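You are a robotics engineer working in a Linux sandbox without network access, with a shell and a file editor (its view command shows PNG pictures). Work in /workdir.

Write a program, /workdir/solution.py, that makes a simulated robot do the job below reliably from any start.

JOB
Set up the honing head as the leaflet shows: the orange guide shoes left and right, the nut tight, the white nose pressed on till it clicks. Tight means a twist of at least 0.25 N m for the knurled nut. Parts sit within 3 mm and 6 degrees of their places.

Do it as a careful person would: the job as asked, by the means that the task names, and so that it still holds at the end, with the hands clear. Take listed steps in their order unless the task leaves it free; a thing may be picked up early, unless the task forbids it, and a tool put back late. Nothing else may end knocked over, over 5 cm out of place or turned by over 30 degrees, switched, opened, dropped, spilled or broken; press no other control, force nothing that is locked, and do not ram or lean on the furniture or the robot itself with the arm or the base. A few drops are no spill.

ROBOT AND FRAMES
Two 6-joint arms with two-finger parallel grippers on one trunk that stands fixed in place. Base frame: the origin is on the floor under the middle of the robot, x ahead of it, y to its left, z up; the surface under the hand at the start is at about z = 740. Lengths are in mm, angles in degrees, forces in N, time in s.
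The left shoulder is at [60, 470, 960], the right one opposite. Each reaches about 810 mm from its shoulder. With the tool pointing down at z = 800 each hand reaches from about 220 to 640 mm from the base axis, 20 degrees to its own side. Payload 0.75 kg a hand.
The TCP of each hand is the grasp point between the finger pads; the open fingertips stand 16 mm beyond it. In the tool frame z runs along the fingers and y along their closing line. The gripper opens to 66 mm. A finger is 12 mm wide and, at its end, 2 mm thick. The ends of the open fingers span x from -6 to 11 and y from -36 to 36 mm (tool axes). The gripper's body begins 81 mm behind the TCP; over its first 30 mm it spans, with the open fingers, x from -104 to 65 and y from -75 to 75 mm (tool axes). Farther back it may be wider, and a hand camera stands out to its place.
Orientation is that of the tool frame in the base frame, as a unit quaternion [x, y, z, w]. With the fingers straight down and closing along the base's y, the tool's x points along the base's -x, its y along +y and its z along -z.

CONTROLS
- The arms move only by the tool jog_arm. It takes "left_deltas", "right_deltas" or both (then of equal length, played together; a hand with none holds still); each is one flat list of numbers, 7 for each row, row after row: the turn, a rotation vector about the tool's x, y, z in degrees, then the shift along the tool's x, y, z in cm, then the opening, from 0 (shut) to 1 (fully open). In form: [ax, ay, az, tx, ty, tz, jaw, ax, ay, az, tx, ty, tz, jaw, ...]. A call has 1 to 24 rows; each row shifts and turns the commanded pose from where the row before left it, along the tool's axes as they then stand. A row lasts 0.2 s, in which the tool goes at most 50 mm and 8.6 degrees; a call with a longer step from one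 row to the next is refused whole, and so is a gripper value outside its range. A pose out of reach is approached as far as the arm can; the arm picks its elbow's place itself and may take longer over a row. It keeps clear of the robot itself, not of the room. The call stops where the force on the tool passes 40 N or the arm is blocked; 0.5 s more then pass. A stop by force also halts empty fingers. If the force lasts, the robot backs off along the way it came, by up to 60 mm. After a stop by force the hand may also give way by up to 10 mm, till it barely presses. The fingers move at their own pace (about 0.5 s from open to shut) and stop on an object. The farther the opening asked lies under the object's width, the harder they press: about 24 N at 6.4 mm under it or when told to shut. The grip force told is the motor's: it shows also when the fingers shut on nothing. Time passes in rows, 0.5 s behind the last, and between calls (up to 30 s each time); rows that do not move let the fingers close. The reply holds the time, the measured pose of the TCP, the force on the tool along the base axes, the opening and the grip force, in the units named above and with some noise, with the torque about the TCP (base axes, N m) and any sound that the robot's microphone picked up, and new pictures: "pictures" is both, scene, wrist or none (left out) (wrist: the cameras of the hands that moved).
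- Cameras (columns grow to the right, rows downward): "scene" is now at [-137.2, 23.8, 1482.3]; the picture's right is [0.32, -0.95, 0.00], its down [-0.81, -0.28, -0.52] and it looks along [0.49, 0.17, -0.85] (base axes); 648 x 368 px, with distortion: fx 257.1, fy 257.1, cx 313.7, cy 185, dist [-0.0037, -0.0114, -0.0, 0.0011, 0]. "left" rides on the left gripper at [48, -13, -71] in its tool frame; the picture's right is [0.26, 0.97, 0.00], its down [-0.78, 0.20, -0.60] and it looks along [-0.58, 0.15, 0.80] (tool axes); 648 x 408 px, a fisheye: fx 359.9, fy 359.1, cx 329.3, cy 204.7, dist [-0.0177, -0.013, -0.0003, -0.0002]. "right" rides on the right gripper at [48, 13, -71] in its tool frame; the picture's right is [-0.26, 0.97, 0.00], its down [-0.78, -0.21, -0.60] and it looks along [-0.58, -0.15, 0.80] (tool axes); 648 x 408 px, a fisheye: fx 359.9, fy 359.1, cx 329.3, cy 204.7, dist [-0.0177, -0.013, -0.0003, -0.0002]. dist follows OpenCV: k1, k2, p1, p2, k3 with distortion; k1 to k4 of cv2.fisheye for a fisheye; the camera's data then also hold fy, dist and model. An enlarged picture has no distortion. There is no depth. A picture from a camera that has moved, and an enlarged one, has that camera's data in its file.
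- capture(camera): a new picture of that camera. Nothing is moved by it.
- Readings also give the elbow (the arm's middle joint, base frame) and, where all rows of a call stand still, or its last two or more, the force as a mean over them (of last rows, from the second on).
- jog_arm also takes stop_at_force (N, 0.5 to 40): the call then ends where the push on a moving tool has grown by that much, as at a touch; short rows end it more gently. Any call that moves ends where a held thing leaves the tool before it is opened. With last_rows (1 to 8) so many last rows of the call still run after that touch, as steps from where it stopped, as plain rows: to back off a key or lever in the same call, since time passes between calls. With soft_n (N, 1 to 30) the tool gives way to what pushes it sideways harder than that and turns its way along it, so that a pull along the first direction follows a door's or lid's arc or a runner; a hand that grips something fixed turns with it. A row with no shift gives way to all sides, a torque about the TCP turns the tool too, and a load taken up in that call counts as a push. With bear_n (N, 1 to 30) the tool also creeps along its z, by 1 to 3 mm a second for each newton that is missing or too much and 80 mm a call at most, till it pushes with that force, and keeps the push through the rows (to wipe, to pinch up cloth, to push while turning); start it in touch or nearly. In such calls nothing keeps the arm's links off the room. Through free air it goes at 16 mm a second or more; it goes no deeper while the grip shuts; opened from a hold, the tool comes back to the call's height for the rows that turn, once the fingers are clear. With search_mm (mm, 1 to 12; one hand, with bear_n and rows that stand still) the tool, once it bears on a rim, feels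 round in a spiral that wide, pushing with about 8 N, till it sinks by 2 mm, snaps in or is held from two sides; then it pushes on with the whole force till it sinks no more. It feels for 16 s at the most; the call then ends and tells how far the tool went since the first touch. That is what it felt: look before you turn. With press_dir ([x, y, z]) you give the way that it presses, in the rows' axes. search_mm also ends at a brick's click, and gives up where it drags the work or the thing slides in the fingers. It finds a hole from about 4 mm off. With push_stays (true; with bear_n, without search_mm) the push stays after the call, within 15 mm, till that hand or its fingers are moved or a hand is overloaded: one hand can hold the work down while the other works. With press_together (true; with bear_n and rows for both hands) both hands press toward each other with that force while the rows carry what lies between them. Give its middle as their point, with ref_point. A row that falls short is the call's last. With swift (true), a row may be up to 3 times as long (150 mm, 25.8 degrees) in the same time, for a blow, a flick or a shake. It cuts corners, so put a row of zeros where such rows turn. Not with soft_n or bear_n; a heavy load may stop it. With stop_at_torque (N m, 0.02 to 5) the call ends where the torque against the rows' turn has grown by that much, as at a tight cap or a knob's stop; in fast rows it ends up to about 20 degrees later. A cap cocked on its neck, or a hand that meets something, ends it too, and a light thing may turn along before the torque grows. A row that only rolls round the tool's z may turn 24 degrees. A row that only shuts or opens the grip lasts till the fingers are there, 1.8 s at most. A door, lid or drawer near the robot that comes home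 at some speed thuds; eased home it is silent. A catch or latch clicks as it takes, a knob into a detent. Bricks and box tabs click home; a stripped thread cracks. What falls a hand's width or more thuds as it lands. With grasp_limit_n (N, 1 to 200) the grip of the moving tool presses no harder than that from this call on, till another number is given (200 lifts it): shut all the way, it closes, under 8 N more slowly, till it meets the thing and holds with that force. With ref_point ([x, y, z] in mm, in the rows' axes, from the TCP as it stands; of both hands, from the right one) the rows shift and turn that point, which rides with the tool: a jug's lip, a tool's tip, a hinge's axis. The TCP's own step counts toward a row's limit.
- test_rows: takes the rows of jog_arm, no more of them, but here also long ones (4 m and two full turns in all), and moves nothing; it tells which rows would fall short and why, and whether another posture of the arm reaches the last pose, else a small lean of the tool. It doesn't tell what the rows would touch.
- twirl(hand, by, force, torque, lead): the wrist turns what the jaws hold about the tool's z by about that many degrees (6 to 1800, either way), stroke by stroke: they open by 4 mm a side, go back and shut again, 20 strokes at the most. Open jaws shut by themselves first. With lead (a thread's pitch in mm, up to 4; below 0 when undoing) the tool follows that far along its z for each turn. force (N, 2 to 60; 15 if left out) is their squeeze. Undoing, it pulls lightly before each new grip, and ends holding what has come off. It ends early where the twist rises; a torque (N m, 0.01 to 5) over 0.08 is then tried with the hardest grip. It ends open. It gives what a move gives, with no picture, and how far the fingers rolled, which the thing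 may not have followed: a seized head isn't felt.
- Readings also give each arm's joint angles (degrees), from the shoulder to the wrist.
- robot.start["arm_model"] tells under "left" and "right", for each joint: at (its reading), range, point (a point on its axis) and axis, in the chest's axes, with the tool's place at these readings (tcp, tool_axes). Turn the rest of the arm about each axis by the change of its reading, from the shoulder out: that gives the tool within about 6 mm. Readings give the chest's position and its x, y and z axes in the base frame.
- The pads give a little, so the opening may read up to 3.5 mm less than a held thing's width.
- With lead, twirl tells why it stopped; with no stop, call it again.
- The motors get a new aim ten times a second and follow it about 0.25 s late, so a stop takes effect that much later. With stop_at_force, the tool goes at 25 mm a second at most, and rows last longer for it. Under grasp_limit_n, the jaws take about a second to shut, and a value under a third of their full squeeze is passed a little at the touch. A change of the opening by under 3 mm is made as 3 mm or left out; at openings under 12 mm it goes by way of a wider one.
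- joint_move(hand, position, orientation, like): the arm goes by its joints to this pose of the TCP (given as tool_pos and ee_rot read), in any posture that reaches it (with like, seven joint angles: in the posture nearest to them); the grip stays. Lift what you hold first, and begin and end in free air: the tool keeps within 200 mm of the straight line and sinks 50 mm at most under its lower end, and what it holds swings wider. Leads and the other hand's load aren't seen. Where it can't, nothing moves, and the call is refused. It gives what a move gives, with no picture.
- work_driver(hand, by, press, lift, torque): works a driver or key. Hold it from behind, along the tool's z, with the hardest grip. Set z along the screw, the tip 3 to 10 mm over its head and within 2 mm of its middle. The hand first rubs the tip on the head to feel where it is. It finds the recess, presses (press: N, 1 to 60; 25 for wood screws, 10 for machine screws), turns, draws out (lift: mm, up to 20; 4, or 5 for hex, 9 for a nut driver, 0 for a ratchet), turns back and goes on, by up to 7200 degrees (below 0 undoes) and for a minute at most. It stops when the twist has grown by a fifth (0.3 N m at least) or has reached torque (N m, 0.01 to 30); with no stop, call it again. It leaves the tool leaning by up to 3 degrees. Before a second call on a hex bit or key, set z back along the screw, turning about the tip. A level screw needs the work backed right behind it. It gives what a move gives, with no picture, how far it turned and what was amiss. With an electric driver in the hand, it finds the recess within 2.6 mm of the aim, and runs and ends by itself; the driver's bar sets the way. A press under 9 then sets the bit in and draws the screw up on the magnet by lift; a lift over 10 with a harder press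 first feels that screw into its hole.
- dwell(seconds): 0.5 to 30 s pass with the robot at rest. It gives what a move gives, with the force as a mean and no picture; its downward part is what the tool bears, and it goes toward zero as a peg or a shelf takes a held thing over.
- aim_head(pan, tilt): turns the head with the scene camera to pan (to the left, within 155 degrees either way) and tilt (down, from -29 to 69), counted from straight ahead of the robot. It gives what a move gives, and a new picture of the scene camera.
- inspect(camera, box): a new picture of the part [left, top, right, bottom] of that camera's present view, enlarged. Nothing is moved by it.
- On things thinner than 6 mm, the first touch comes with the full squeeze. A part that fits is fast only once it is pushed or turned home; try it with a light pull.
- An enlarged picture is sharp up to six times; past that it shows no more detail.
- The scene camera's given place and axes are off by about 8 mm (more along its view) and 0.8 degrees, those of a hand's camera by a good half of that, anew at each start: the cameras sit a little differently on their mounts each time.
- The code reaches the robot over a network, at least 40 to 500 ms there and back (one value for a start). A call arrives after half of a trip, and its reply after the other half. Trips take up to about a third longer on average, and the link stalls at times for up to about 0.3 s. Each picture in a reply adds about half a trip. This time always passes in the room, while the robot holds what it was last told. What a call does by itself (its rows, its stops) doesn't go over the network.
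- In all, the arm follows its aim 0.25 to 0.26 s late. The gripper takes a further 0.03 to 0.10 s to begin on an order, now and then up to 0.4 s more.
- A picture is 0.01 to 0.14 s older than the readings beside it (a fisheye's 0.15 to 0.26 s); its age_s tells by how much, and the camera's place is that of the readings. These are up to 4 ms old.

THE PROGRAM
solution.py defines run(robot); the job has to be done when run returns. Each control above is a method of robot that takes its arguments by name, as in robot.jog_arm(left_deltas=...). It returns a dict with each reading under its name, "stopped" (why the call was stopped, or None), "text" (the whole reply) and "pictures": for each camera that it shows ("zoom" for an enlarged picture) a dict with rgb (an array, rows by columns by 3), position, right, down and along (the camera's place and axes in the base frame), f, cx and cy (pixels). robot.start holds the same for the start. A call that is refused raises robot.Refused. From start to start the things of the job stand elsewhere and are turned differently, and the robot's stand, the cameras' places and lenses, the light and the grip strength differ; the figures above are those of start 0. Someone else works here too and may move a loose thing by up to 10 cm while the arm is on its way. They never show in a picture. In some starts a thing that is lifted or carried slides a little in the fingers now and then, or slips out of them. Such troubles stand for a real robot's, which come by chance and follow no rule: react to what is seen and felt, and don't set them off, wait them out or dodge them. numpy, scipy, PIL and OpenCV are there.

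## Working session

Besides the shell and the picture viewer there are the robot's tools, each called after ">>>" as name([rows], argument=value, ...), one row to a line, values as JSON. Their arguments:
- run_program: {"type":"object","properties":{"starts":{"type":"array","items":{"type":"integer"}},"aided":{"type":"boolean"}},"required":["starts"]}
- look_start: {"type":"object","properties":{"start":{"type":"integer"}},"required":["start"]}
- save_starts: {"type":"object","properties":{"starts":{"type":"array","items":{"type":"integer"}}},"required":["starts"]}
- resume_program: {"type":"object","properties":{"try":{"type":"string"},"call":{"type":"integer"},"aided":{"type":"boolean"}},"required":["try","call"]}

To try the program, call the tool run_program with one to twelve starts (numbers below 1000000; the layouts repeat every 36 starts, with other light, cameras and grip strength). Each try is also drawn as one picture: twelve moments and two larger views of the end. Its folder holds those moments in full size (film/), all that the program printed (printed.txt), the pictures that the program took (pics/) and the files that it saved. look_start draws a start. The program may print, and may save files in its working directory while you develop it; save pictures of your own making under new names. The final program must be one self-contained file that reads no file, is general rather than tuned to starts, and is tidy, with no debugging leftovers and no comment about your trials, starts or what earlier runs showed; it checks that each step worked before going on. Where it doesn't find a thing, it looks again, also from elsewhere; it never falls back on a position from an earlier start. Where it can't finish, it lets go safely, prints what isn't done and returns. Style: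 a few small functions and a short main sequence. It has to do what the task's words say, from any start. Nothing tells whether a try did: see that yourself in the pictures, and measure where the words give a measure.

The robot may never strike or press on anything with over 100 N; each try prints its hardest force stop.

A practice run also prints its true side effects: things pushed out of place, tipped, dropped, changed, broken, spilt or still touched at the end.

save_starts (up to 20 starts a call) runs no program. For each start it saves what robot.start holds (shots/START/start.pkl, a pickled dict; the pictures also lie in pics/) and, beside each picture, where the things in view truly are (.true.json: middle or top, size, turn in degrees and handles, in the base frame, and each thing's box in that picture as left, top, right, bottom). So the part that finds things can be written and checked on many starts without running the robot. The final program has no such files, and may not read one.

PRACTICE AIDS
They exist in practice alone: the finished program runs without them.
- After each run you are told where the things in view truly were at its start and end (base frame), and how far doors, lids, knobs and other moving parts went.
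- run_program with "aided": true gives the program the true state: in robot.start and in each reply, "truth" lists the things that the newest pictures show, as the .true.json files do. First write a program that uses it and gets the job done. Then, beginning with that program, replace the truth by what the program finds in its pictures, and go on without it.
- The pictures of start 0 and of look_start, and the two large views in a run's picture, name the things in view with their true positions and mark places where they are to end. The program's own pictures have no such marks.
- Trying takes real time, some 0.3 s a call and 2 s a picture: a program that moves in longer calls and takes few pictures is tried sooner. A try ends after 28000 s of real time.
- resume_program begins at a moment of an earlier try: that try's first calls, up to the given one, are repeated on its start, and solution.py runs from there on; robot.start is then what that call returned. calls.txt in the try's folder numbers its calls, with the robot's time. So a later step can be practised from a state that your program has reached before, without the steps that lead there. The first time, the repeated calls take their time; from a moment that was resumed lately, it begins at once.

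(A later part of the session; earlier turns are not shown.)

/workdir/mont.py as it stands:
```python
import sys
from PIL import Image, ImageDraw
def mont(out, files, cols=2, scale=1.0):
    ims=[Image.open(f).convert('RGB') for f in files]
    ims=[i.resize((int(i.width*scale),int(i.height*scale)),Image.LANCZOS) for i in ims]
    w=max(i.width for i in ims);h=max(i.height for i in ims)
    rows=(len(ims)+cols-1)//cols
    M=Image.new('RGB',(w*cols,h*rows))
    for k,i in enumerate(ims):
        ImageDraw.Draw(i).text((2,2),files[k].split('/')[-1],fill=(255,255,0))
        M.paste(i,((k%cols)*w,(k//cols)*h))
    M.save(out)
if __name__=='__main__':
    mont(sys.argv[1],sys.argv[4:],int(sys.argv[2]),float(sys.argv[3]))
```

View /workdir/v/a.png

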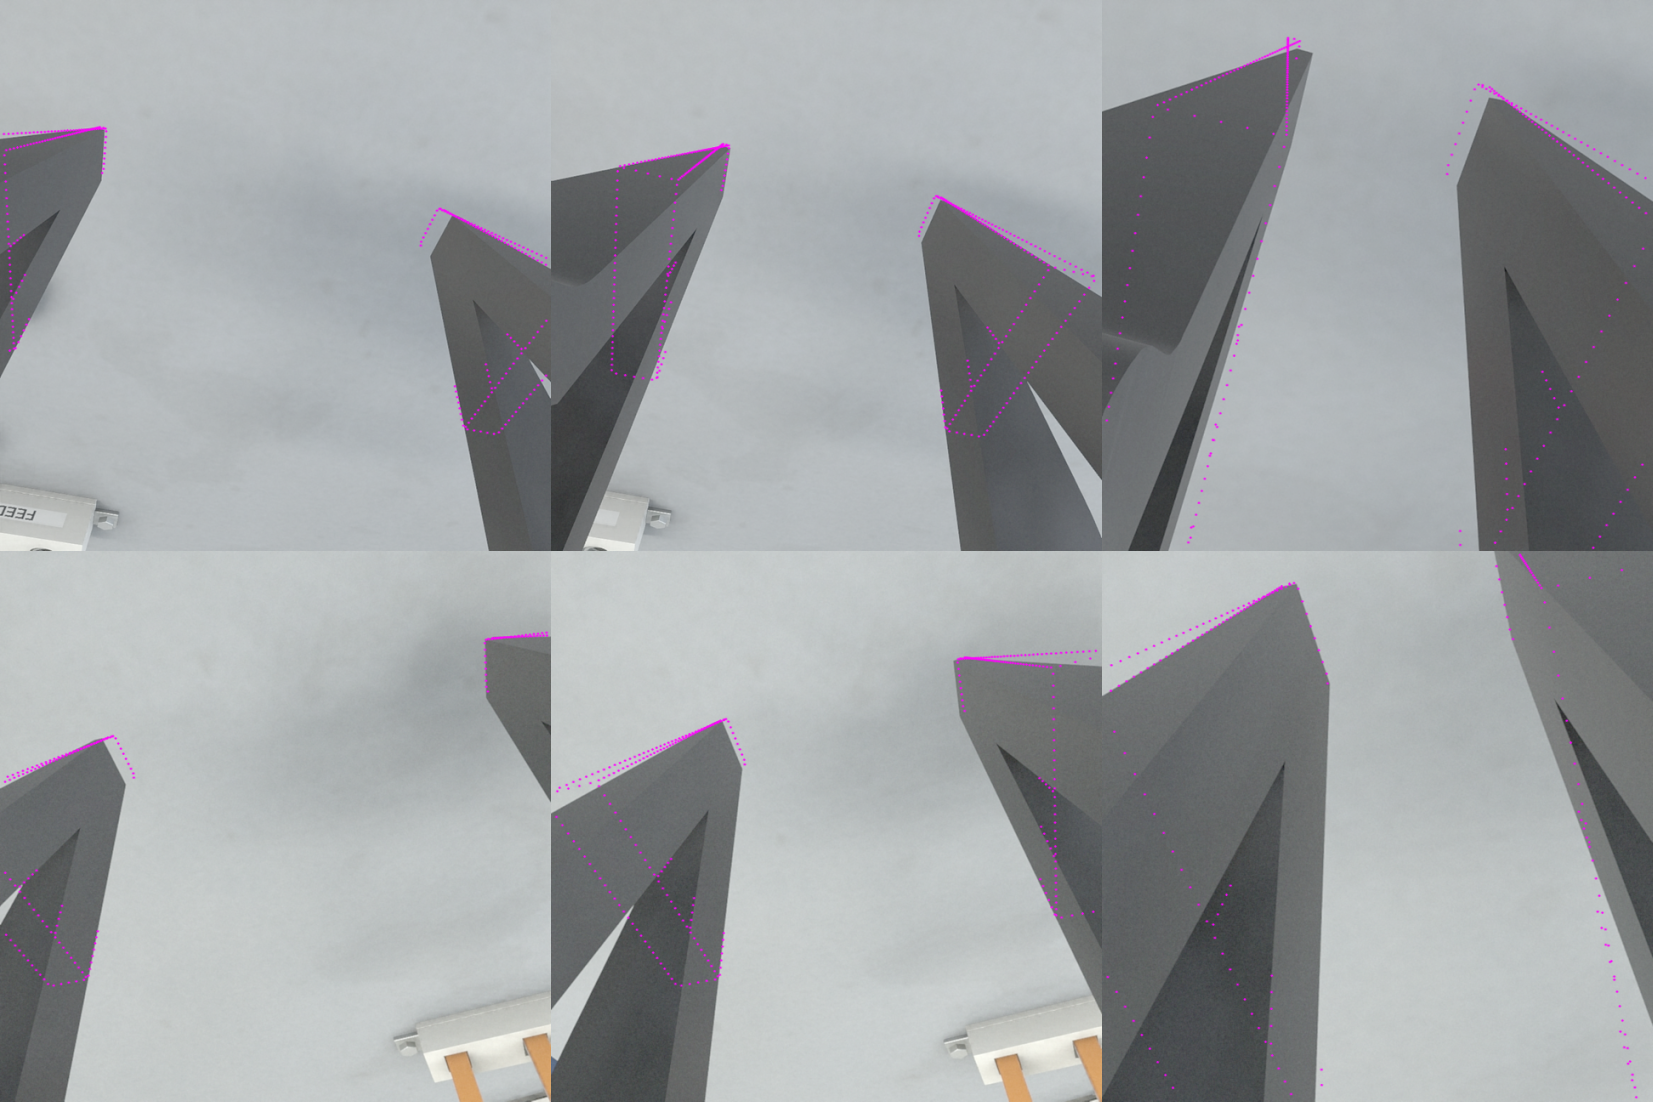

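```bash
cd /workdir && ls && cat kin.py base.py
```

```text
base.py
bodyfit.pkl
cam.py
dev.py
dry.py
e1.py
e2.py
e3.py
e4.py
e5.py
h1.py
kin.py
lay.py
m1.py
m2.py
m3.py
m4.py
m5.py
m6.py
m7.py
mont.py
pics
plot.py
runs
shapes.py
shots
solution.py
start0
v
vis.py
import numpy as np
from scipy.spatial.transform import Rotation as Rot
JOINTS=[0,1,3,4,5,6]
def rot(v): return Rot.from_rotvec(v).as_matrix()
def rotvec(R): return Rot.from_matrix(R).as_rotvec()
def pose(R, p):
    T = np.eye(4); T[:3,:3]=R; T[:3,3]=p; return T
def ortho(M):
    u,_,v=np.linalg.svd(M); return u@v
class Kin:
    def __init__(s,start,side):
        m=start['arm_model'][side]
        s.base=np.array([0,0,960.])
        s.at=np.array(m['at'])[JOINTS]; s.pts=np.array(m['point'])[JOINTS]+s.base
        s.ax=np.array(m['axis'])[JOINTS]; s.ax/=np.linalg.norm(s.ax,axis=1)[:,None]
        s.T0=pose(ortho(np.array(m['tool_axes']).T),np.array(m['tcp'])+s.base)
        s.range=np.array(m['range'])[JOINTS]
    def fk(s,q,jac=False):
        T=np.eye(4);A=[];P=[]
        for a,p,d in zip(s.ax,s.pts,np.radians(q-s.at)):
            A.append(T[:3,:3]@a);P.append(T[:3,:3]@p+T[:3,3])
            R=rot(a*d);T=T@pose(R,p-R@p)
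        T=T@s.T0
        if not jac: return T
        A=np.array(A);P=np.array(P)
        return T,np.c_[np.cross(A,T[:3,3]-P),A].T*np.pi/180
    def ik(s,T,q):
        q=np.array(q,float)
        for i in range(60):
            F,J=s.fk(q,True)
            e=np.r_[T[:3,3]-F[:3,3],200*rotvec(T[:3,:3]@F[:3,:3].T)]
            if np.linalg.norm(e)<1e-3: break
            J[3:]*=200
            d=np.linalg.solve(J.T@J+1e-3*np.eye(6),J.T@e)
            q=np.clip(q+d*min(1,15/np.abs(d).max()),s.range[:,0],s.range[:,1])
        return q,np.linalg.norm(e)
def aim(az, tilt, roll=0):
    a,t=np.radians([az,tilt])
    z=np.array([np.sin(t)*np.cos(a),np.sin(t)*np.sin(a),-np.cos(t)])
    y=np.array([-np.sin(a),np.cos(a),0])
    return np.c_[np.cross(y,z),y,z]@rot([0,0,np.radians(roll)])
CAM={'left':pose(ortho(np.array([[0.26,0.97,0],[-0.78,0.20,-0.60],[-0.58,0.15,0.80]]).T),[48,-13,-71]),
     'right':pose(ortho(np.array([[-0.26,0.97,0],[-0.78,-0.21,-0.60],[-0.58,-0.15,0.80]]).T),[48,13,-71])}
class Arm:
    def __init__(s, robot, side):
        s.robot=robot; s.side=side; s.jaw=1.0; s.K=Kin(robot.start,side)
        s.note(robot.start); s.cmd=s.T.copy(); s.qc=s.K.ik(s.T,s.q)[0]
    def note(s,r):
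        s.r=r; s.q=np.array(r[s.side+'_joint angles'])[JOINTS]
        s.T=pose(Rot.from_quat(r[s.side+'_ee_rot']).as_matrix(), r[s.side+'_tool_pos'])
    def rows(s,T,step=40,turn=7,jaw=None):
        A=s.cmd; dv=rotvec(A[:3,:3].T@T[:3,:3]); dp=T[:3,3]-A[:3,3]
        n=int(max(1,np.ceil(np.linalg.norm(dp)/step),np.ceil(np.degrees(np.linalg.norm(dv))/turn)))
        q=s.qc
        for i in range(1,n+1):
            q,e=s.K.ik(pose(A[:3,:3]@rot(dv*i/n),A[:3,3]+dp*i/n),q)
            if e>0.1 or q[2]<22 or q[4]<8: raise ValueError(f'unreachable {i}/{n} {np.round(q)} {e}')
        s.qn=q
        return [[*np.degrees(dv/n),*((A[:3,:3]@rot(dv*i/n)).T@dp/n/10),s.jaw] for i in range(n)]
    def go(s,T,step=40,turn=7,hold=0,**kw):
        rows=s.rows(T,step,turn)+[[0]*6+[s.jaw]]*hold
        s.cmd=T.copy();s.qc=s.qn
        for i in range(0,len(rows),24):
            r=s.robot.jog_arm(**{s.side+'_deltas':[float(x) for row in rows[i:i+24] for x in row]},**kw)
            s.note(r)
            if r['stopped']:
                print('STOP',r['stopped']);s.cmd=s.T.copy();s.qc=s.K.ik(s.T,s.q)[0];break
        return r
    def show(s,tag=''):
        r=s.r;d=s.side
        print(tag,d,'t',r['t'],np.round(s.T[:3,3]),'err',np.round(s.T[:3,3]-s.cmd[:3,3],1),np.round(np.degrees(rotvec(s.T[:3,:3]@s.cmd[:3,:3].T)),1),'q',s.q,'F',r[d+'_wrist_force'],'w',r[d+'_grip_width'])
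```

```bash
cd /workdir && cat vis.py dev.py m1.py
```

```text
import cv2
from scipy.spatial import ConvexHull


def inv(T):
    return pose(T[:3, :3].T, -T[:3, :3].T @ T[:3, 3])


def apply(T, points):
    return np.asarray(points, float) @ T[:3, :3].T + T[:3, 3]


def shift(x=0.0, y=0.0, z=0.0):
    return pose(np.eye(3), [x, y, z])


def spin(degrees):
    return pose(rot([0, 0, np.radians(degrees)]), [0, 0, 0])


def twist(x, about):
    """The motion that shifts by x[:3] and turns by x[3:] about a point."""
    R = rot(x[3:])
    return pose(R, about + x[:3] - R @ about)


def polar(r, degrees):
    a = np.radians(degrees)
    return np.c_[r * np.cos(a), r * np.sin(a)]


class Shape:
    """A thing's sharp edges, round outlines and convex solids, in its own frame."""

    def __init__(self, spacing=1.0):
        self.spacing = spacing
        self.points, self.tangents = np.zeros((0, 3)), np.zeros((0, 3))
        self.limbs, self.solids = [], []

    def line(self, *corners):
        corners = np.array(corners, float)
        for a, b in zip(corners, corners[1:]):
            length = np.linalg.norm(b - a)
            n = max(1, int(length / self.spacing + 0.37))
            self.points = np.r_[self.points, a + np.outer((np.arange(n) + 0.5) / n, b - a)]
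            self.tangents = np.r_[self.tangents, np.tile((b - a) / length, (n, 1))]

    def arc(self, r, z, start=0, end=360):
        n = max(2, int(np.radians(end - start) * r / self.spacing + 0.37))
        a = start + (np.arange(n) + 0.5) / n * (end - start)
        self.points = np.r_[self.points, np.c_[polar(r, a), np.full(n, z)]]
        self.tangents = np.r_[self.tangents, np.c_[polar(1, a + 90), np.zeros(n)]]

    def solid(self, corners):
        faces = ConvexHull(corners).equations
        self.solids.append(faces[np.unique(faces.round(3), axis=0, return_index=True)[1]])

    def block(self, lower, upper, edges=True):
        """A convex solid between two outlines with matching corners."""
        self.solid(np.r_[lower, upper])
        if edges:
            self.line(*lower, lower[0])
            self.line(*upper, upper[0])
            for a, b in zip(lower, upper):
                self.line(a, b)

    def box(self, x0, x1, y0, y1, z0, z1, edges=True):
        self.block(*[[(x0, y0, z), (x1, y0, z), (x1, y1, z), (x0, y1, z)] for z in (z0, z1)], edges)

    def round(self, r0, z0, r1, z1, hole=0, rims=(0, 1)):
        """A cylinder or cone about z, with or without a bore."""
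        self.limbs.append((r0, z0, r1, z1))
        for k in rims:
            self.arc(*((r0, z0), (r1, z1))[k])
        sectors = np.arange(0, 360, 30)[:, None] + [0, 15, 30] if hole else [np.arange(0, 360, 15)]
        rims = [(r0, z0), (r1, z1)] + ([(1.04 * hole, z0), (1.04 * hole, z1)] if hole else [])
        for a in sectors:
            self.solid(np.vstack([np.c_[polar(r, a), np.full(len(a), z)] for r, z in rims]))

    def edges(self, eye):
        """Points and directions of all edges, with the outlines as seen from eye."""
        points, tangents = [self.points], [self.tangents]
        for r0, z0, r1, z1 in self.limbs:
            r = r0 + (r1 - r0) * (eye[2] - z0) / (z1 - z0)
            c = r / max(np.hypot(*eye[:2]), 1e-6)
            n = max(1, int((z1 - z0) / self.spacing + 0.37))
            for side in (-1, 1) if abs(c) < 1 else ():
                u = polar(1, np.degrees(np.arctan2(eye[1], eye[0]) + side * np.arccos(c)))[0]
                a, b = np.r_[r0 * u, z0], np.r_[r1 * u, z1]
                points.append(a + np.outer((np.arange(n) + 0.5) / n, b - a))
                tangents.append(np.tile((b - a) / np.linalg.norm(b - a), (n, 1)))
        return np.vstack(points), np.vstack(tangents)

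    def hides(self, eye, points, margin):
        """Which points lie behind this shape, grown by margin."""
        hidden = np.zeros(len(points), bool)
        for faces in self.solids:
            at_eye = faces[:, :3] @ eye + faces[:, 3] - margin
            rate = (points - eye) @ faces[:, :3].T
            t = -at_eye / np.where(np.abs(rate) < 1e-9, 1e-9, rate)
            enter = np.where(rate < -1e-9, t, 0).max(1)
            hidden |= enter < np.minimum(np.where(rate < -1e-9, 1, t).min(1), 1)
        return hidden


class Picture:
    """An enlarged picture; T is its camera's pose and cover what may hide things in it."""

    def __init__(self, data):
        self.rgb = np.asarray(data["rgb"])
        self.T = pose(ortho(np.c_[data["right"], data["down"], data["along"]]), data["position"])
        self.f, self.centre = data["f"], np.array([data["cx"], data["cy"]])
        self.tone = cv2.GaussianBlur(16 * np.sqrt(self.rgb.astype(np.float32) + 4), (0, 0), 0.9)
        self.cover = []

    def project(self, points):
        v = apply(inv(self.T), points)
        return self.centre + self.f * v[:, :2] / np.maximum(v[:, 2:], 1), v

    def ray(self, pixel):
        return self.T[:3, :3] @ np.r_[(pixel - self.centre) / self.f, 1]

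    def inside(self, pixels, border=3):
        return ((pixels > border) & (pixels < np.array(self.rgb.shape[1::-1]) - 1 - border)).all(1)

    def normals(self, points, tangents):
        along = self.project(points + 0.1 * tangents)[0] - self.project(points)[0]
        length = np.linalg.norm(along, axis=1, keepdims=True)
        return along[:, ::-1] * [1, -1] / np.maximum(length, 1e-9)

    def visible(self, shape, T, others=()):
        """The shape's edge points, in its own frame, that this picture can show."""
        eye = self.T[:3, 3]
        points, tangents = shape.edges(apply(inv(T), eye))
        world = apply(T, points)
        keep = self.inside(self.project(world)[0]) & ~shape.hides(apply(inv(T), eye), points, -0.12)
        for other, at in [*self.cover, *others]:
            keep[keep] = ~other.hides(apply(inv(at), eye), apply(inv(at), world[keep]), 0.3)
        return points[keep], tangents[keep]

    def steps(self, pixels, normals, reach, count=5):
        """Offsets and strengths of the clearest steps of colour across each edge point."""
        offsets = np.arange(-reach - 1, reach + 2)
        profile = 0
        for side in (-2, 0, 2):
            at = (pixels + side * normals[:, ::-1] * [1, -1])[:, None] + offsets[:, None] * normals[:, None]
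            profile = profile + cv2.remap(self.tone, at.astype(np.float32), None, cv2.INTER_LINEAR,
                                          borderMode=cv2.BORDER_REPLICATE)
        slope = np.linalg.norm(profile[:, 2:] - profile[:, :-2], axis=2) / 6
        a, b, c = slope[:, :-2], slope[:, 1:-1], slope[:, 2:]
        peak = np.where((b > a) & (b >= c), b, 0)
        where = offsets[2:-2] + np.clip(0.5 * (a - c) / np.minimum(a - 2 * b + c, -1e-6), -0.5, 0.5)
        best = np.argsort(-peak, axis=1)[:, :count]
        peak = np.take_along_axis(peak, best, 1) ** 2
        return np.take_along_axis(where, best, 1), peak / (peak + 9)


def belief(sigma_mm, sigma_degrees, axes=np.eye(3)):
    """Information matrix of a pose that is known this well along and about the given axes."""
    sigma = np.r_[np.broadcast_to(sigma_mm, 3), np.radians(np.broadcast_to(sigma_degrees, 3))]
    B = np.kron(np.eye(2), axes)
    return B @ np.diag(sigma ** -2.0) @ B.T


def refine(pictures, shape, T, guess, about, information, others=(), widths=(8, 4, 2, 1)):
    """Pull the shape's edges onto those in the pictures; gives its pose and how well it fits."""
    local = apply(inv(guess), about)
    score = 0.0
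    for width in widths:
        seen = []
        for picture in pictures:
            points, tangents = picture.visible(shape, T, others)
            if len(points) > 5:
                pixels = picture.project(apply(T, points))[0]
                normals = picture.normals(apply(T, points), tangents @ T[:3, :3].T)
                where, strength = picture.steps(pixels, normals, int(2.5 * width) + 4)
                seen.append((picture, points, normals, (pixels * normals).sum(1)[:, None] + where, strength))
        if not seen:
            return T, 0.0
        for _ in range(6):
            centre = apply(T, local)
            H = information.copy()
            g = information @ np.r_[about - centre, rotvec(guess[:3, :3] @ T[:3, :3].T)]
            matches = []
            for picture, points, normals, where, strength in seen:
                world = apply(T, points)
                pixels, v = picture.project(world)
                miss = where - (pixels * normals).sum(1)[:, None]
                like = strength * np.exp(-0.5 * (miss / width) ** 2)
                share = like / (like.sum(1, keepdims=True) + 0.15)
                slope = np.c_[normals, -(normals * v[:, :2]).sum(1) / v[:, 2]] * picture.f / v[:, 2:]
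                slope = slope @ picture.T[:3, :3].T
                J = np.c_[slope, np.cross(world - centre, slope)]
                weight = min(1, 100 / len(points)) / width ** 2
                H += weight * (J.T * share.sum(1)) @ J
                g += weight * J.T @ (share * miss).sum(1)
                matches.append((strength * np.exp(-0.5 * (miss / 1.5) ** 2)).max(1))
            T = twist(np.linalg.solve(H, g), centre) @ T
        score = np.concatenate(matches).mean()
    return T, score


def candidates(picture, shape, T, radius, others=(), count=3):
    """Poses within radius (mm) across the line of sight at which the shape's edges match best."""
    points, tangents = picture.visible(shape, T, others)
    if len(points) < 10:
        return []
    world = apply(T, points)
    pixels, v = picture.project(world)
    normals = picture.normals(world, tangents @ T[:3, :3].T)
    depth = v[:, 2].mean()
    step = max(1.0, radius * picture.f / depth / 40)
    small = cv2.resize(picture.tone, None, fx=1 / step, fy=1 / step, interpolation=cv2.INTER_AREA)
    gx, gy = (cv2.Sobel(small, cv2.CV_32F, *d) / 8 for d in ((1, 0), (0, 1)))
    xx, xy, yy = (gx * gx).sum(2), (gx * gy).sum(2), (gy * gy).sum(2)
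    n = int(radius * picture.f / depth / step)
    field = cv2.GaussianBlur(np.dstack([xx - yy, 2 * xy]) / (xx + yy + 16)[..., None], (0, 0), 0.8)
    field = np.pad(field, ((n + 1, n + 1), (n + 1, n + 1), (0, 0)))
    votes = np.zeros((2 * n + 1, 2 * n + 1), np.float32)
    for (u, w), (a, b) in zip(((pixels + 0.5) / step).astype(int) + 1, normals):
        votes += field[w:w + 2 * n + 1, u:u + 2 * n + 1] @ np.float32([a * a - b * b, 2 * a * b])
    rows, columns = np.nonzero(votes == cv2.dilate(votes, np.ones((5, 5))))
    best = np.argsort(-votes[rows, columns])[:count]
    moves = np.c_[columns[best] - n, rows[best] - n] * step * depth / picture.f
    return [shift(*picture.T[:3, :2] @ move) @ T for move in moves]


def locate(pictures, shape, guess, about, information, radius, others=(), turns=(0,)):
    """The best fit of a shape that lies within radius of the guess, and its score."""
    starts = [guess]
    for picture in pictures:
        sight = about - picture.T[:3, 3]
        for turn in turns:
            x = np.r_[0, 0, 0, np.radians(turn) * sight / np.linalg.norm(sight)]
            starts += candidates(picture, shape, twist(x, about) @ guess, radius, others, 2)
    fits = [refine(pictures, shape, T, guess, about, information, others, (5, 2.5)) for T in starts]
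    fits.sort(key=lambda fit: -fit[1])
    fits = [refine(pictures, shape, T, guess, about, information, others, (3, 1.5, 1)) for T, _ in fits[:2]]
    return max(fits, key=lambda fit: fit[1])
import json,glob,pickle,sys
from PIL import Image
for f in ('kin.py','vis.py','shapes.py'): exec(open('/workdir/'+f).read())
np.set_printoptions(precision=2,suppress=True,linewidth=200)
def loadpic(p):
    d=json.load(open(p.replace('.png','.json')));d['rgb']=np.array(Image.open(p).convert('RGB'));return Picture(d)
def draw(pic,items,up=1,others=()):
    im=cv2.resize(pic.rgb,None,fx=up,fy=up,interpolation=cv2.INTER_CUBIC)
    for (shape,T),c in zip(items,[(255,0,255),(0,255,255),(255,255,0),(0,255,0)]*5):
        P,_=pic.visible(shape,T,[o for o in list(items)+list(others) if o[1] is not T])
        if len(P):
            for u in (pic.project(apply(T,P))[0]+0.5)*up-0.5: cv2.circle(im,tuple(np.round(u*16).astype(int)),12,c,-1,cv2.LINE_AA,4)
    return im
def sheet(out,ims,cols=3,scale=1):
    ims=[cv2.resize(i,None,fx=scale,fy=scale,interpolation=cv2.INTER_AREA) for i in ims]
    h=max(i.shape[0] for i in ims);w=max(i.shape[1] for i in ims);M=np.zeros((h*((len(ims)+cols-1)//cols),w*cols,3),np.uint8)
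    for k,i in enumerate(ims): M[k//cols*h:k//cols*h+i.shape[0],k%cols*w:k%cols*w+i.shape[1]]=i
    Image.fromarray(M).save(out)
def fitdims(build,dims,free,views,widths=(6,4,3,2,1.5,1,1),info=None,prior=1.0):
    """views: list of [picture,T]; joint fit of poses and dims"""
    dims=dict(dims);info=belief(30,10) if info is None else info
    for width in widths:
      for it in range(2):
        n=len(free)+6*len(views);H=np.zeros((n,n));g=np.zeros(n);H[:len(free),:len(free)]=np.eye(len(free))/prior**2;sc=[]
        for i,(pic,T) in enumerate(views):
            kw=getattr(pic,'kw',{})
            if i==0 or kw: S=build(**{**dims,**kw});Sd=[build(**{**dims,**kw,k:dims[k]+0.004}) for k in free]
            eye=apply(inv(T),pic.T[:3,3]);P,t=S.edges(eye);W=apply(T,P)
            keep=pic.inside(pic.project(W)[0])&~S.hides(eye,P,-0.12)
            for o,at in pic.cover: keep&=~o.hides(apply(inv(at),pic.T[:3,3]),apply(inv(at),W),0.3)
            D=[(s.edges(eye)[0][keep]-P[keep])/0.004@T[:3,:3].T if len(s.edges(eye)[0])==len(P) else 0*P[keep] for s in Sd]
            W=W[keep];px,v=pic.project(W);N=pic.normals(W,t[keep]@T[:3,:3].T);miss,st=pic.steps(px,N,int(2.5*width)+4)
            like=st*np.exp(-.5*(miss/width)**2);sh=like/(like.sum(1,keepdims=True)+.15)
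            sl=(np.c_[N,-(N*v[:,:2]).sum(1)/v[:,2]]*pic.f/v[:,2:])@pic.T[:3,:3].T
            J=np.c_[np.array([(d*sl).sum(1) for d in D]).reshape(len(free),len(W)).T,sl,np.cross(W-T[:3,3],sl)]
            ix=np.r_[np.arange(len(free)),len(free)+6*i+np.arange(6)]
            H[np.ix_(ix,ix)]+=(J.T*sh.sum(1))@J/width**2;g[ix]+=J.T@(sh*miss).sum(1)/width**2
            H[np.ix_(ix[-6:],ix[-6:])]+=info
            sc.append((st*np.exp(-.5*(miss/1.5)**2)).max(1).mean())
        x=np.linalg.solve(H,g)*1.3
        for k,d in zip(free,x): dims[k]+=d
        for i,v in enumerate(views): v[1]=twist(x[len(free)+6*i:][:6],v[1][:3,3])@v[1]
    print({k:round(float(v),2) for k,v in dims.items()},np.array(sc))
    return dims
exec(open('dev.py').read())
def body(px=45,py=60,pz=8,bx=34,by=49,bz=12,br=5.8,pr=19,fr=30,f0=30,f1=35,R=24,top=105,sw=3.5,hw=5.5,h0=14,h1=17.5,nr=12,nt=132,bore=8.5,s0=45):
    s=Shape(1.5)
    s.box(-px,px,-py,py,0,pz)
    for x in(-bx,bx):
        for y in(-by,by):
            hx=polar(br,np.arange(0,360,60))+[x,y];s.block(np.c_[hx,[pz]*6],np.c_[hx,[bz]*6])
    s.round(pr,pz,pr,f0,rims=(0,));s.round(fr,f0,fr,f1);s.round(R,f1,R,top,rims=(0,));s.round(nr,top,nr,nt-1,rims=(1,));s.arc(bore,nt-.8)
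    e=np.sqrt(R*R-sw*sw);a=np.degrees(np.arcsin(sw/R))
    for k in range(30,390,60):
        s.arc(R,top,k+a,k+60-a)
        s.line(*apply(spin(k),[(e,-sw,s0),(e,-sw,top),(h1,-sw,top),(h1,-hw,top),(h0,-hw,top),(h0,hw,top),(h1,hw,top),(h1,sw,top),(e,sw,top),(e,sw,s0)]))
    return s
if __name__=='__main__':
    pics=[loadpic(f'runs/006_start3/pics/{n:03d}_zoom.png') for n in (2,8,11,15)]
    S=body();G=shift(550,50,740);ims=[]
    for p in pics:
        T,sc=locate([p],S,G,np.array([550,50,820.]),belief(15,4),25);print(sc,T[:3,3],np.degrees(rotvec(T[:3,:3])))
        ims.append(draw(p,[(S,T)]))
    sheet('v/a.png',ims,2)
```

```bash
cd /workdir && cat m7.py; cat m6.py; cat e5.py; cat e2.py; cat dry.py; ls runs/009_start3/pics | head -80
```

```text
exec(open('dev.py').read());exec(open('base.py').read())
import inspect
def fingers(t=5,b0=-18,b1=22,tt=1.4,tb=18,wx=1.5,wz=-6,w0=-8,w1=12,gap=0,w=40):
    s=Shape(1.0)
    for k in (-1,1):
        y=k*w/2;Z=-24
        s.block([(-t,y,16),(t,y,16),(t,y+k*tt,16),(-t,y+k*tt,16)],[(b0,y+k*gap,Z),(b1,y+k*gap,Z),(b1,y+k*tb,Z),(b0,y+k*tb,Z)])
        s.line((w0,y+k*gap,Z),(wx,y,wz),(w1,y+k*gap,Z))
    return s
D={k:v.default for k,v in inspect.signature(fingers).parameters.items()};D.update(b0=-14,b1=20,tb=14,w0=-4,w1=8)
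V=[]
for n,w,side,o in ((5,66,'left',(1.65,.1,1.4)),(9,40.1,'left',(1.65,.1,1.4)),(14,17,'left',(1.65,.1,1.4)),(7,66,'right',(8.95,5.3,-2.75)),(12,40.1,'right',(8.95,5.3,-2.75)),(16,17,'right',(8.95,5.3,-2.75))):
    p=loadpic(f'runs/009_start3/pics/{n:03d}_zoom.png');p.T=CAM[side];p.kw=dict(w=w);V.append([p,shift(*o)])
D=fitdims(fingers,D,[k for k in D if k not in('w','gap')],V,widths=(20,20,15,15,10,10,8,6,4,3,2,1.5,1,1),info=belief(1,0.02))
for p,T in V: print('   ',T[:3,3],np.degrees(rotvec(T[:3,:3])))
for p,T in V: p.rgb=(255*(p.rgb/255)**.5).astype(np.uint8)
sheet('v/a.png',[draw(p,[(fingers(**{**D,**p.kw}),T)]) for p,T in V],3,0.85)
exec(open('dev.py').read());exec(open('base.py').read())
import inspect
for s in (0,1,2):
  st=pickle.load(open(f'shots/{s}/start.pkl','rb'))
  for side in ('left','right'):
    T=pose(Rot.from_quat(st[side+'_ee_rot']).as_matrix(),st[side+'_tool_pos']);C=inv(T)@Picture(st['pictures'][side]).T
    print(side,C[:3,3],np.degrees(rotvec(C[:3,:3].T@CAM[side][:3,:3])))
def tri(obs,side):
    A=0;b=0
    for n,w,sg,u in obs:
        p=loadpic(f'runs/009_start3/pics/{n:03d}_zoom.png');p.T=CAM[side]
        d=p.ray(np.array(u)/0.65);d/=np.linalg.norm(d);o=p.T[:3,3]-[0,sg*w/2,0];M=np.eye(3)-np.outer(d,d);A=A+M;b=b+M@o
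    return np.linalg.solve(A,b)
print('L tipA',tri([(5,66,1,(346,165)),(9,40.1,1,(1140-842,153)),(14,17,1,(297,496-421)),(5,66,-1,(80,100)),(9,40.1,-1,(979-842,114)),(14,17,-1,(160,462-421))],'left'))
print('L tipB',tri([(5,66,1,(329,197)),(9,40.1,1,(1125-842,186)),(14,17,1,(271,563-421)),(5,66,-1,(77,139)),(9,40.1,-1,(973-842,151))],'left'))
print('L hole',tri([(5,66,1,(362,229)),(9,40.1,1,(1151-842,217)),(14,17,1,(308,626-421)),(5,66,-1,(45,161)),(9,40.1,-1,(953-842,177))],'left'))
print('R tipA',tri([(7,66,-1,(499-421,143)),(12,40.1,-1,(1394-1263,130)),(16,17,-1,(570-421,447-421)),(7,66,1,(792-421,68)),(12,40.1,1,(1571-1263,85))],'right'))
print('R tipB',tri([(7,66,-1,(517-421,179)),(12,40.1,-1,(1409-1263,166)),(16,17,-1,(595-421,522-421)),(7,66,1,(793-421,112)),(12,40.1,1,(1575-1263,126))],'right'))
print('R hole',tri([(7,66,-1,(483-421,212)),(12,40.1,-1,(1384-1263,198)),(16,17,-1,(561-421,582-421)),(12,40.1,1,(1604-1263,147))],'right'))
def run(robot):
    L=Arm(robot,'left');R=Arm(robot,'right')
    L.go(pose(aim(0,0),[300,330,850]));R.go(pose(aim(0,0),[300,-330,850]))
    for j in (1,0.6,0.25,0):
        for A in (L,R):
            A.jaw=j;A.go(A.cmd,hold=5);A.show()
            robot.inspect(camera=A.side,box=[169,45,489,365] if j>0.3 else [239,115,419,295])
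    L.jaw=0.4;R.jaw=1
    R.go(pose(aim(70,30),[320,-170,930]))
    for az,t in ((-30,0),(-75,0),(-120,0),(60,0)):
        L.go(pose(aim(az,t),[380,10,890]),hold=2);L.show()
        robot.inspect(camera='right',box=[209,145,449,385])
    robot.capture(camera='scene')
import json
def view(A,target,dist,az,tilt,size,roll=0,up=0.25):
    R=aim(az,tilt,roll);C=CAM[A.side]
    d=np.array([0,-up,1.]);d/=np.linalg.norm(d)
    p=np.array(target)-R@(C[:3,3]+C[:3,:3]@d*dist)
    try: A.go(pose(R,p),hold=2)
    except ValueError as e: print('skip',target,az,tilt,e);return
    A.show('view')
    for t,s in size: snap(A,t or target,s)
def snap(A,target,size):
    C=A.T@CAM[A.side];v=C[:3,:3].T@(np.array(target)-C[:3,3]);th=np.arctan2(np.hypot(*v[:2]),v[2])
    u=np.array([329,205])+360*th*v[:2]/np.hypot(*v[:2]);h=360*size/2/np.linalg.norm(v)
    b=[max(0,u[0]-h),max(0,u[1]-h),min(648,u[0]+h),min(408,u[1]+h)]
    A.robot.inspect(camera=A.side,box=[int(x) for x in b])
def run(robot):
    L=Arm(robot,'left');R=Arm(robot,'right')
    B=[550,50,810];S=[(0,170),([550,50,850],75)]
    view(L,B,230,-40,10,S,up=0.3)
    view(L,[550,50,850],150,-40,15,S[1:],up=0.3)
    view(L,B,200,-85,25,S,up=.1)
    view(L,B,200,0,30,S,up=.1)
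    view(L,B,170,-40,33,S,up=0)
    L.go(pose(aim(-20,20),[480,220,900]))
    view(L,[620,240,775],150,-20,30,[(0,110)],up=0)
    view(L,[620,240,775],150,-20,8,[(0,110)],up=0.3)
    view(L,[546,192,745],130,-20,0,[(0,90)])
    view(L,[423,218,745],130,-20,15,[(0,90)])
    view(L,[418,13,745],130,-20,15,[(0,70)])
    L.go(pose(aim(-20,20),[450,250,950]))
    view(R,[420,-183,753],130,0,25,[(0,60)])
    R.go(pose(aim(20,20),[480,-200,900]))
    view(R,[580,-88,785],170,70,35,[(0,100)])
    view(R,[580,-133,785],160,45,10,[(0,100)])
    view(R,[580,-200,775],230,0,10,[(0,330)])
    view(R,[580,-313,785],140,90,40,[(0,90)])
    view(R,[580,-313,785],140,90,-10,[(0,80)])
    view(R,[580,-313,785],140,150,15,[(0,80)])
    log=[]
    T=pose(aim(-40,35),[500,95,920]);L.go(T)
    q0=L.qc
    seq=[0.15*i for i in list(range(0,14))+list(range(14,-14,-1))+list(range(-14,1))]+[0]*3+[1,2,3,2,1,0,-1,-2,-3,-2,-1,0,0,0]
    for a in seq:
        q=q0+a*np.array([1,-1,1,1,1,1]);L.go(L.K.fk(q))
        log.append(dict(c=list(q),r={k:v for k,v in L.r.items() if k.startswith('left') or k=='t'}))
    json.dump(log,open('hyst.json','w'))
import pickle,sys,runpy,numpy as np
st=pickle.load(open('shots/3/start.pkl','rb'))
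g=runpy.run_path('solution.py')
class Fake:
    start=st
    def __getattr__(s,n): return lambda **k: st
A=g['Arm']
def note(s,r):
    s.r=r
    if hasattr(s,'cmd'): s.T=s.cmd.copy();s.q=np.round(s.qc)
    else: old(s,r)
old=A.note;A.note=note
g['run'](Fake())
000_left.json
000_left.png
000_right.json
000_right.png
000_scene.json
000_scene.png
005_zoom.json
005_zoom.png
007_zoom.json
007_zoom.png
009_zoom.json
009_zoom.png
012_zoom.json
012_zoom.png
014_zoom.json
014_zoom.png
016_zoom.json
016_zoom.png
019_zoom.json
019_zoom.png
021_zoom.json
021_zoom.png
025_zoom.json
025_zoom.png
028_zoom.json
028_zoom.png
030_zoom.json
030_zoom.png
034_zoom.json
034_zoom.png
035_scene.json
035_scene.png
```

```bash
cd /workdir && python3 mont.py v/a.png 3 0.8 runs/009_start3/pics/005_zoom.png runs/009_start3/pics/009_zoom.png runs/009_start3/pics/014_zoom.png runs/009_start3/pics/007_zoom.png runs/009_start3/pics/012_zoom.png runs/009_start3/pics/016_zoom.png
```

```text
(no output)
```

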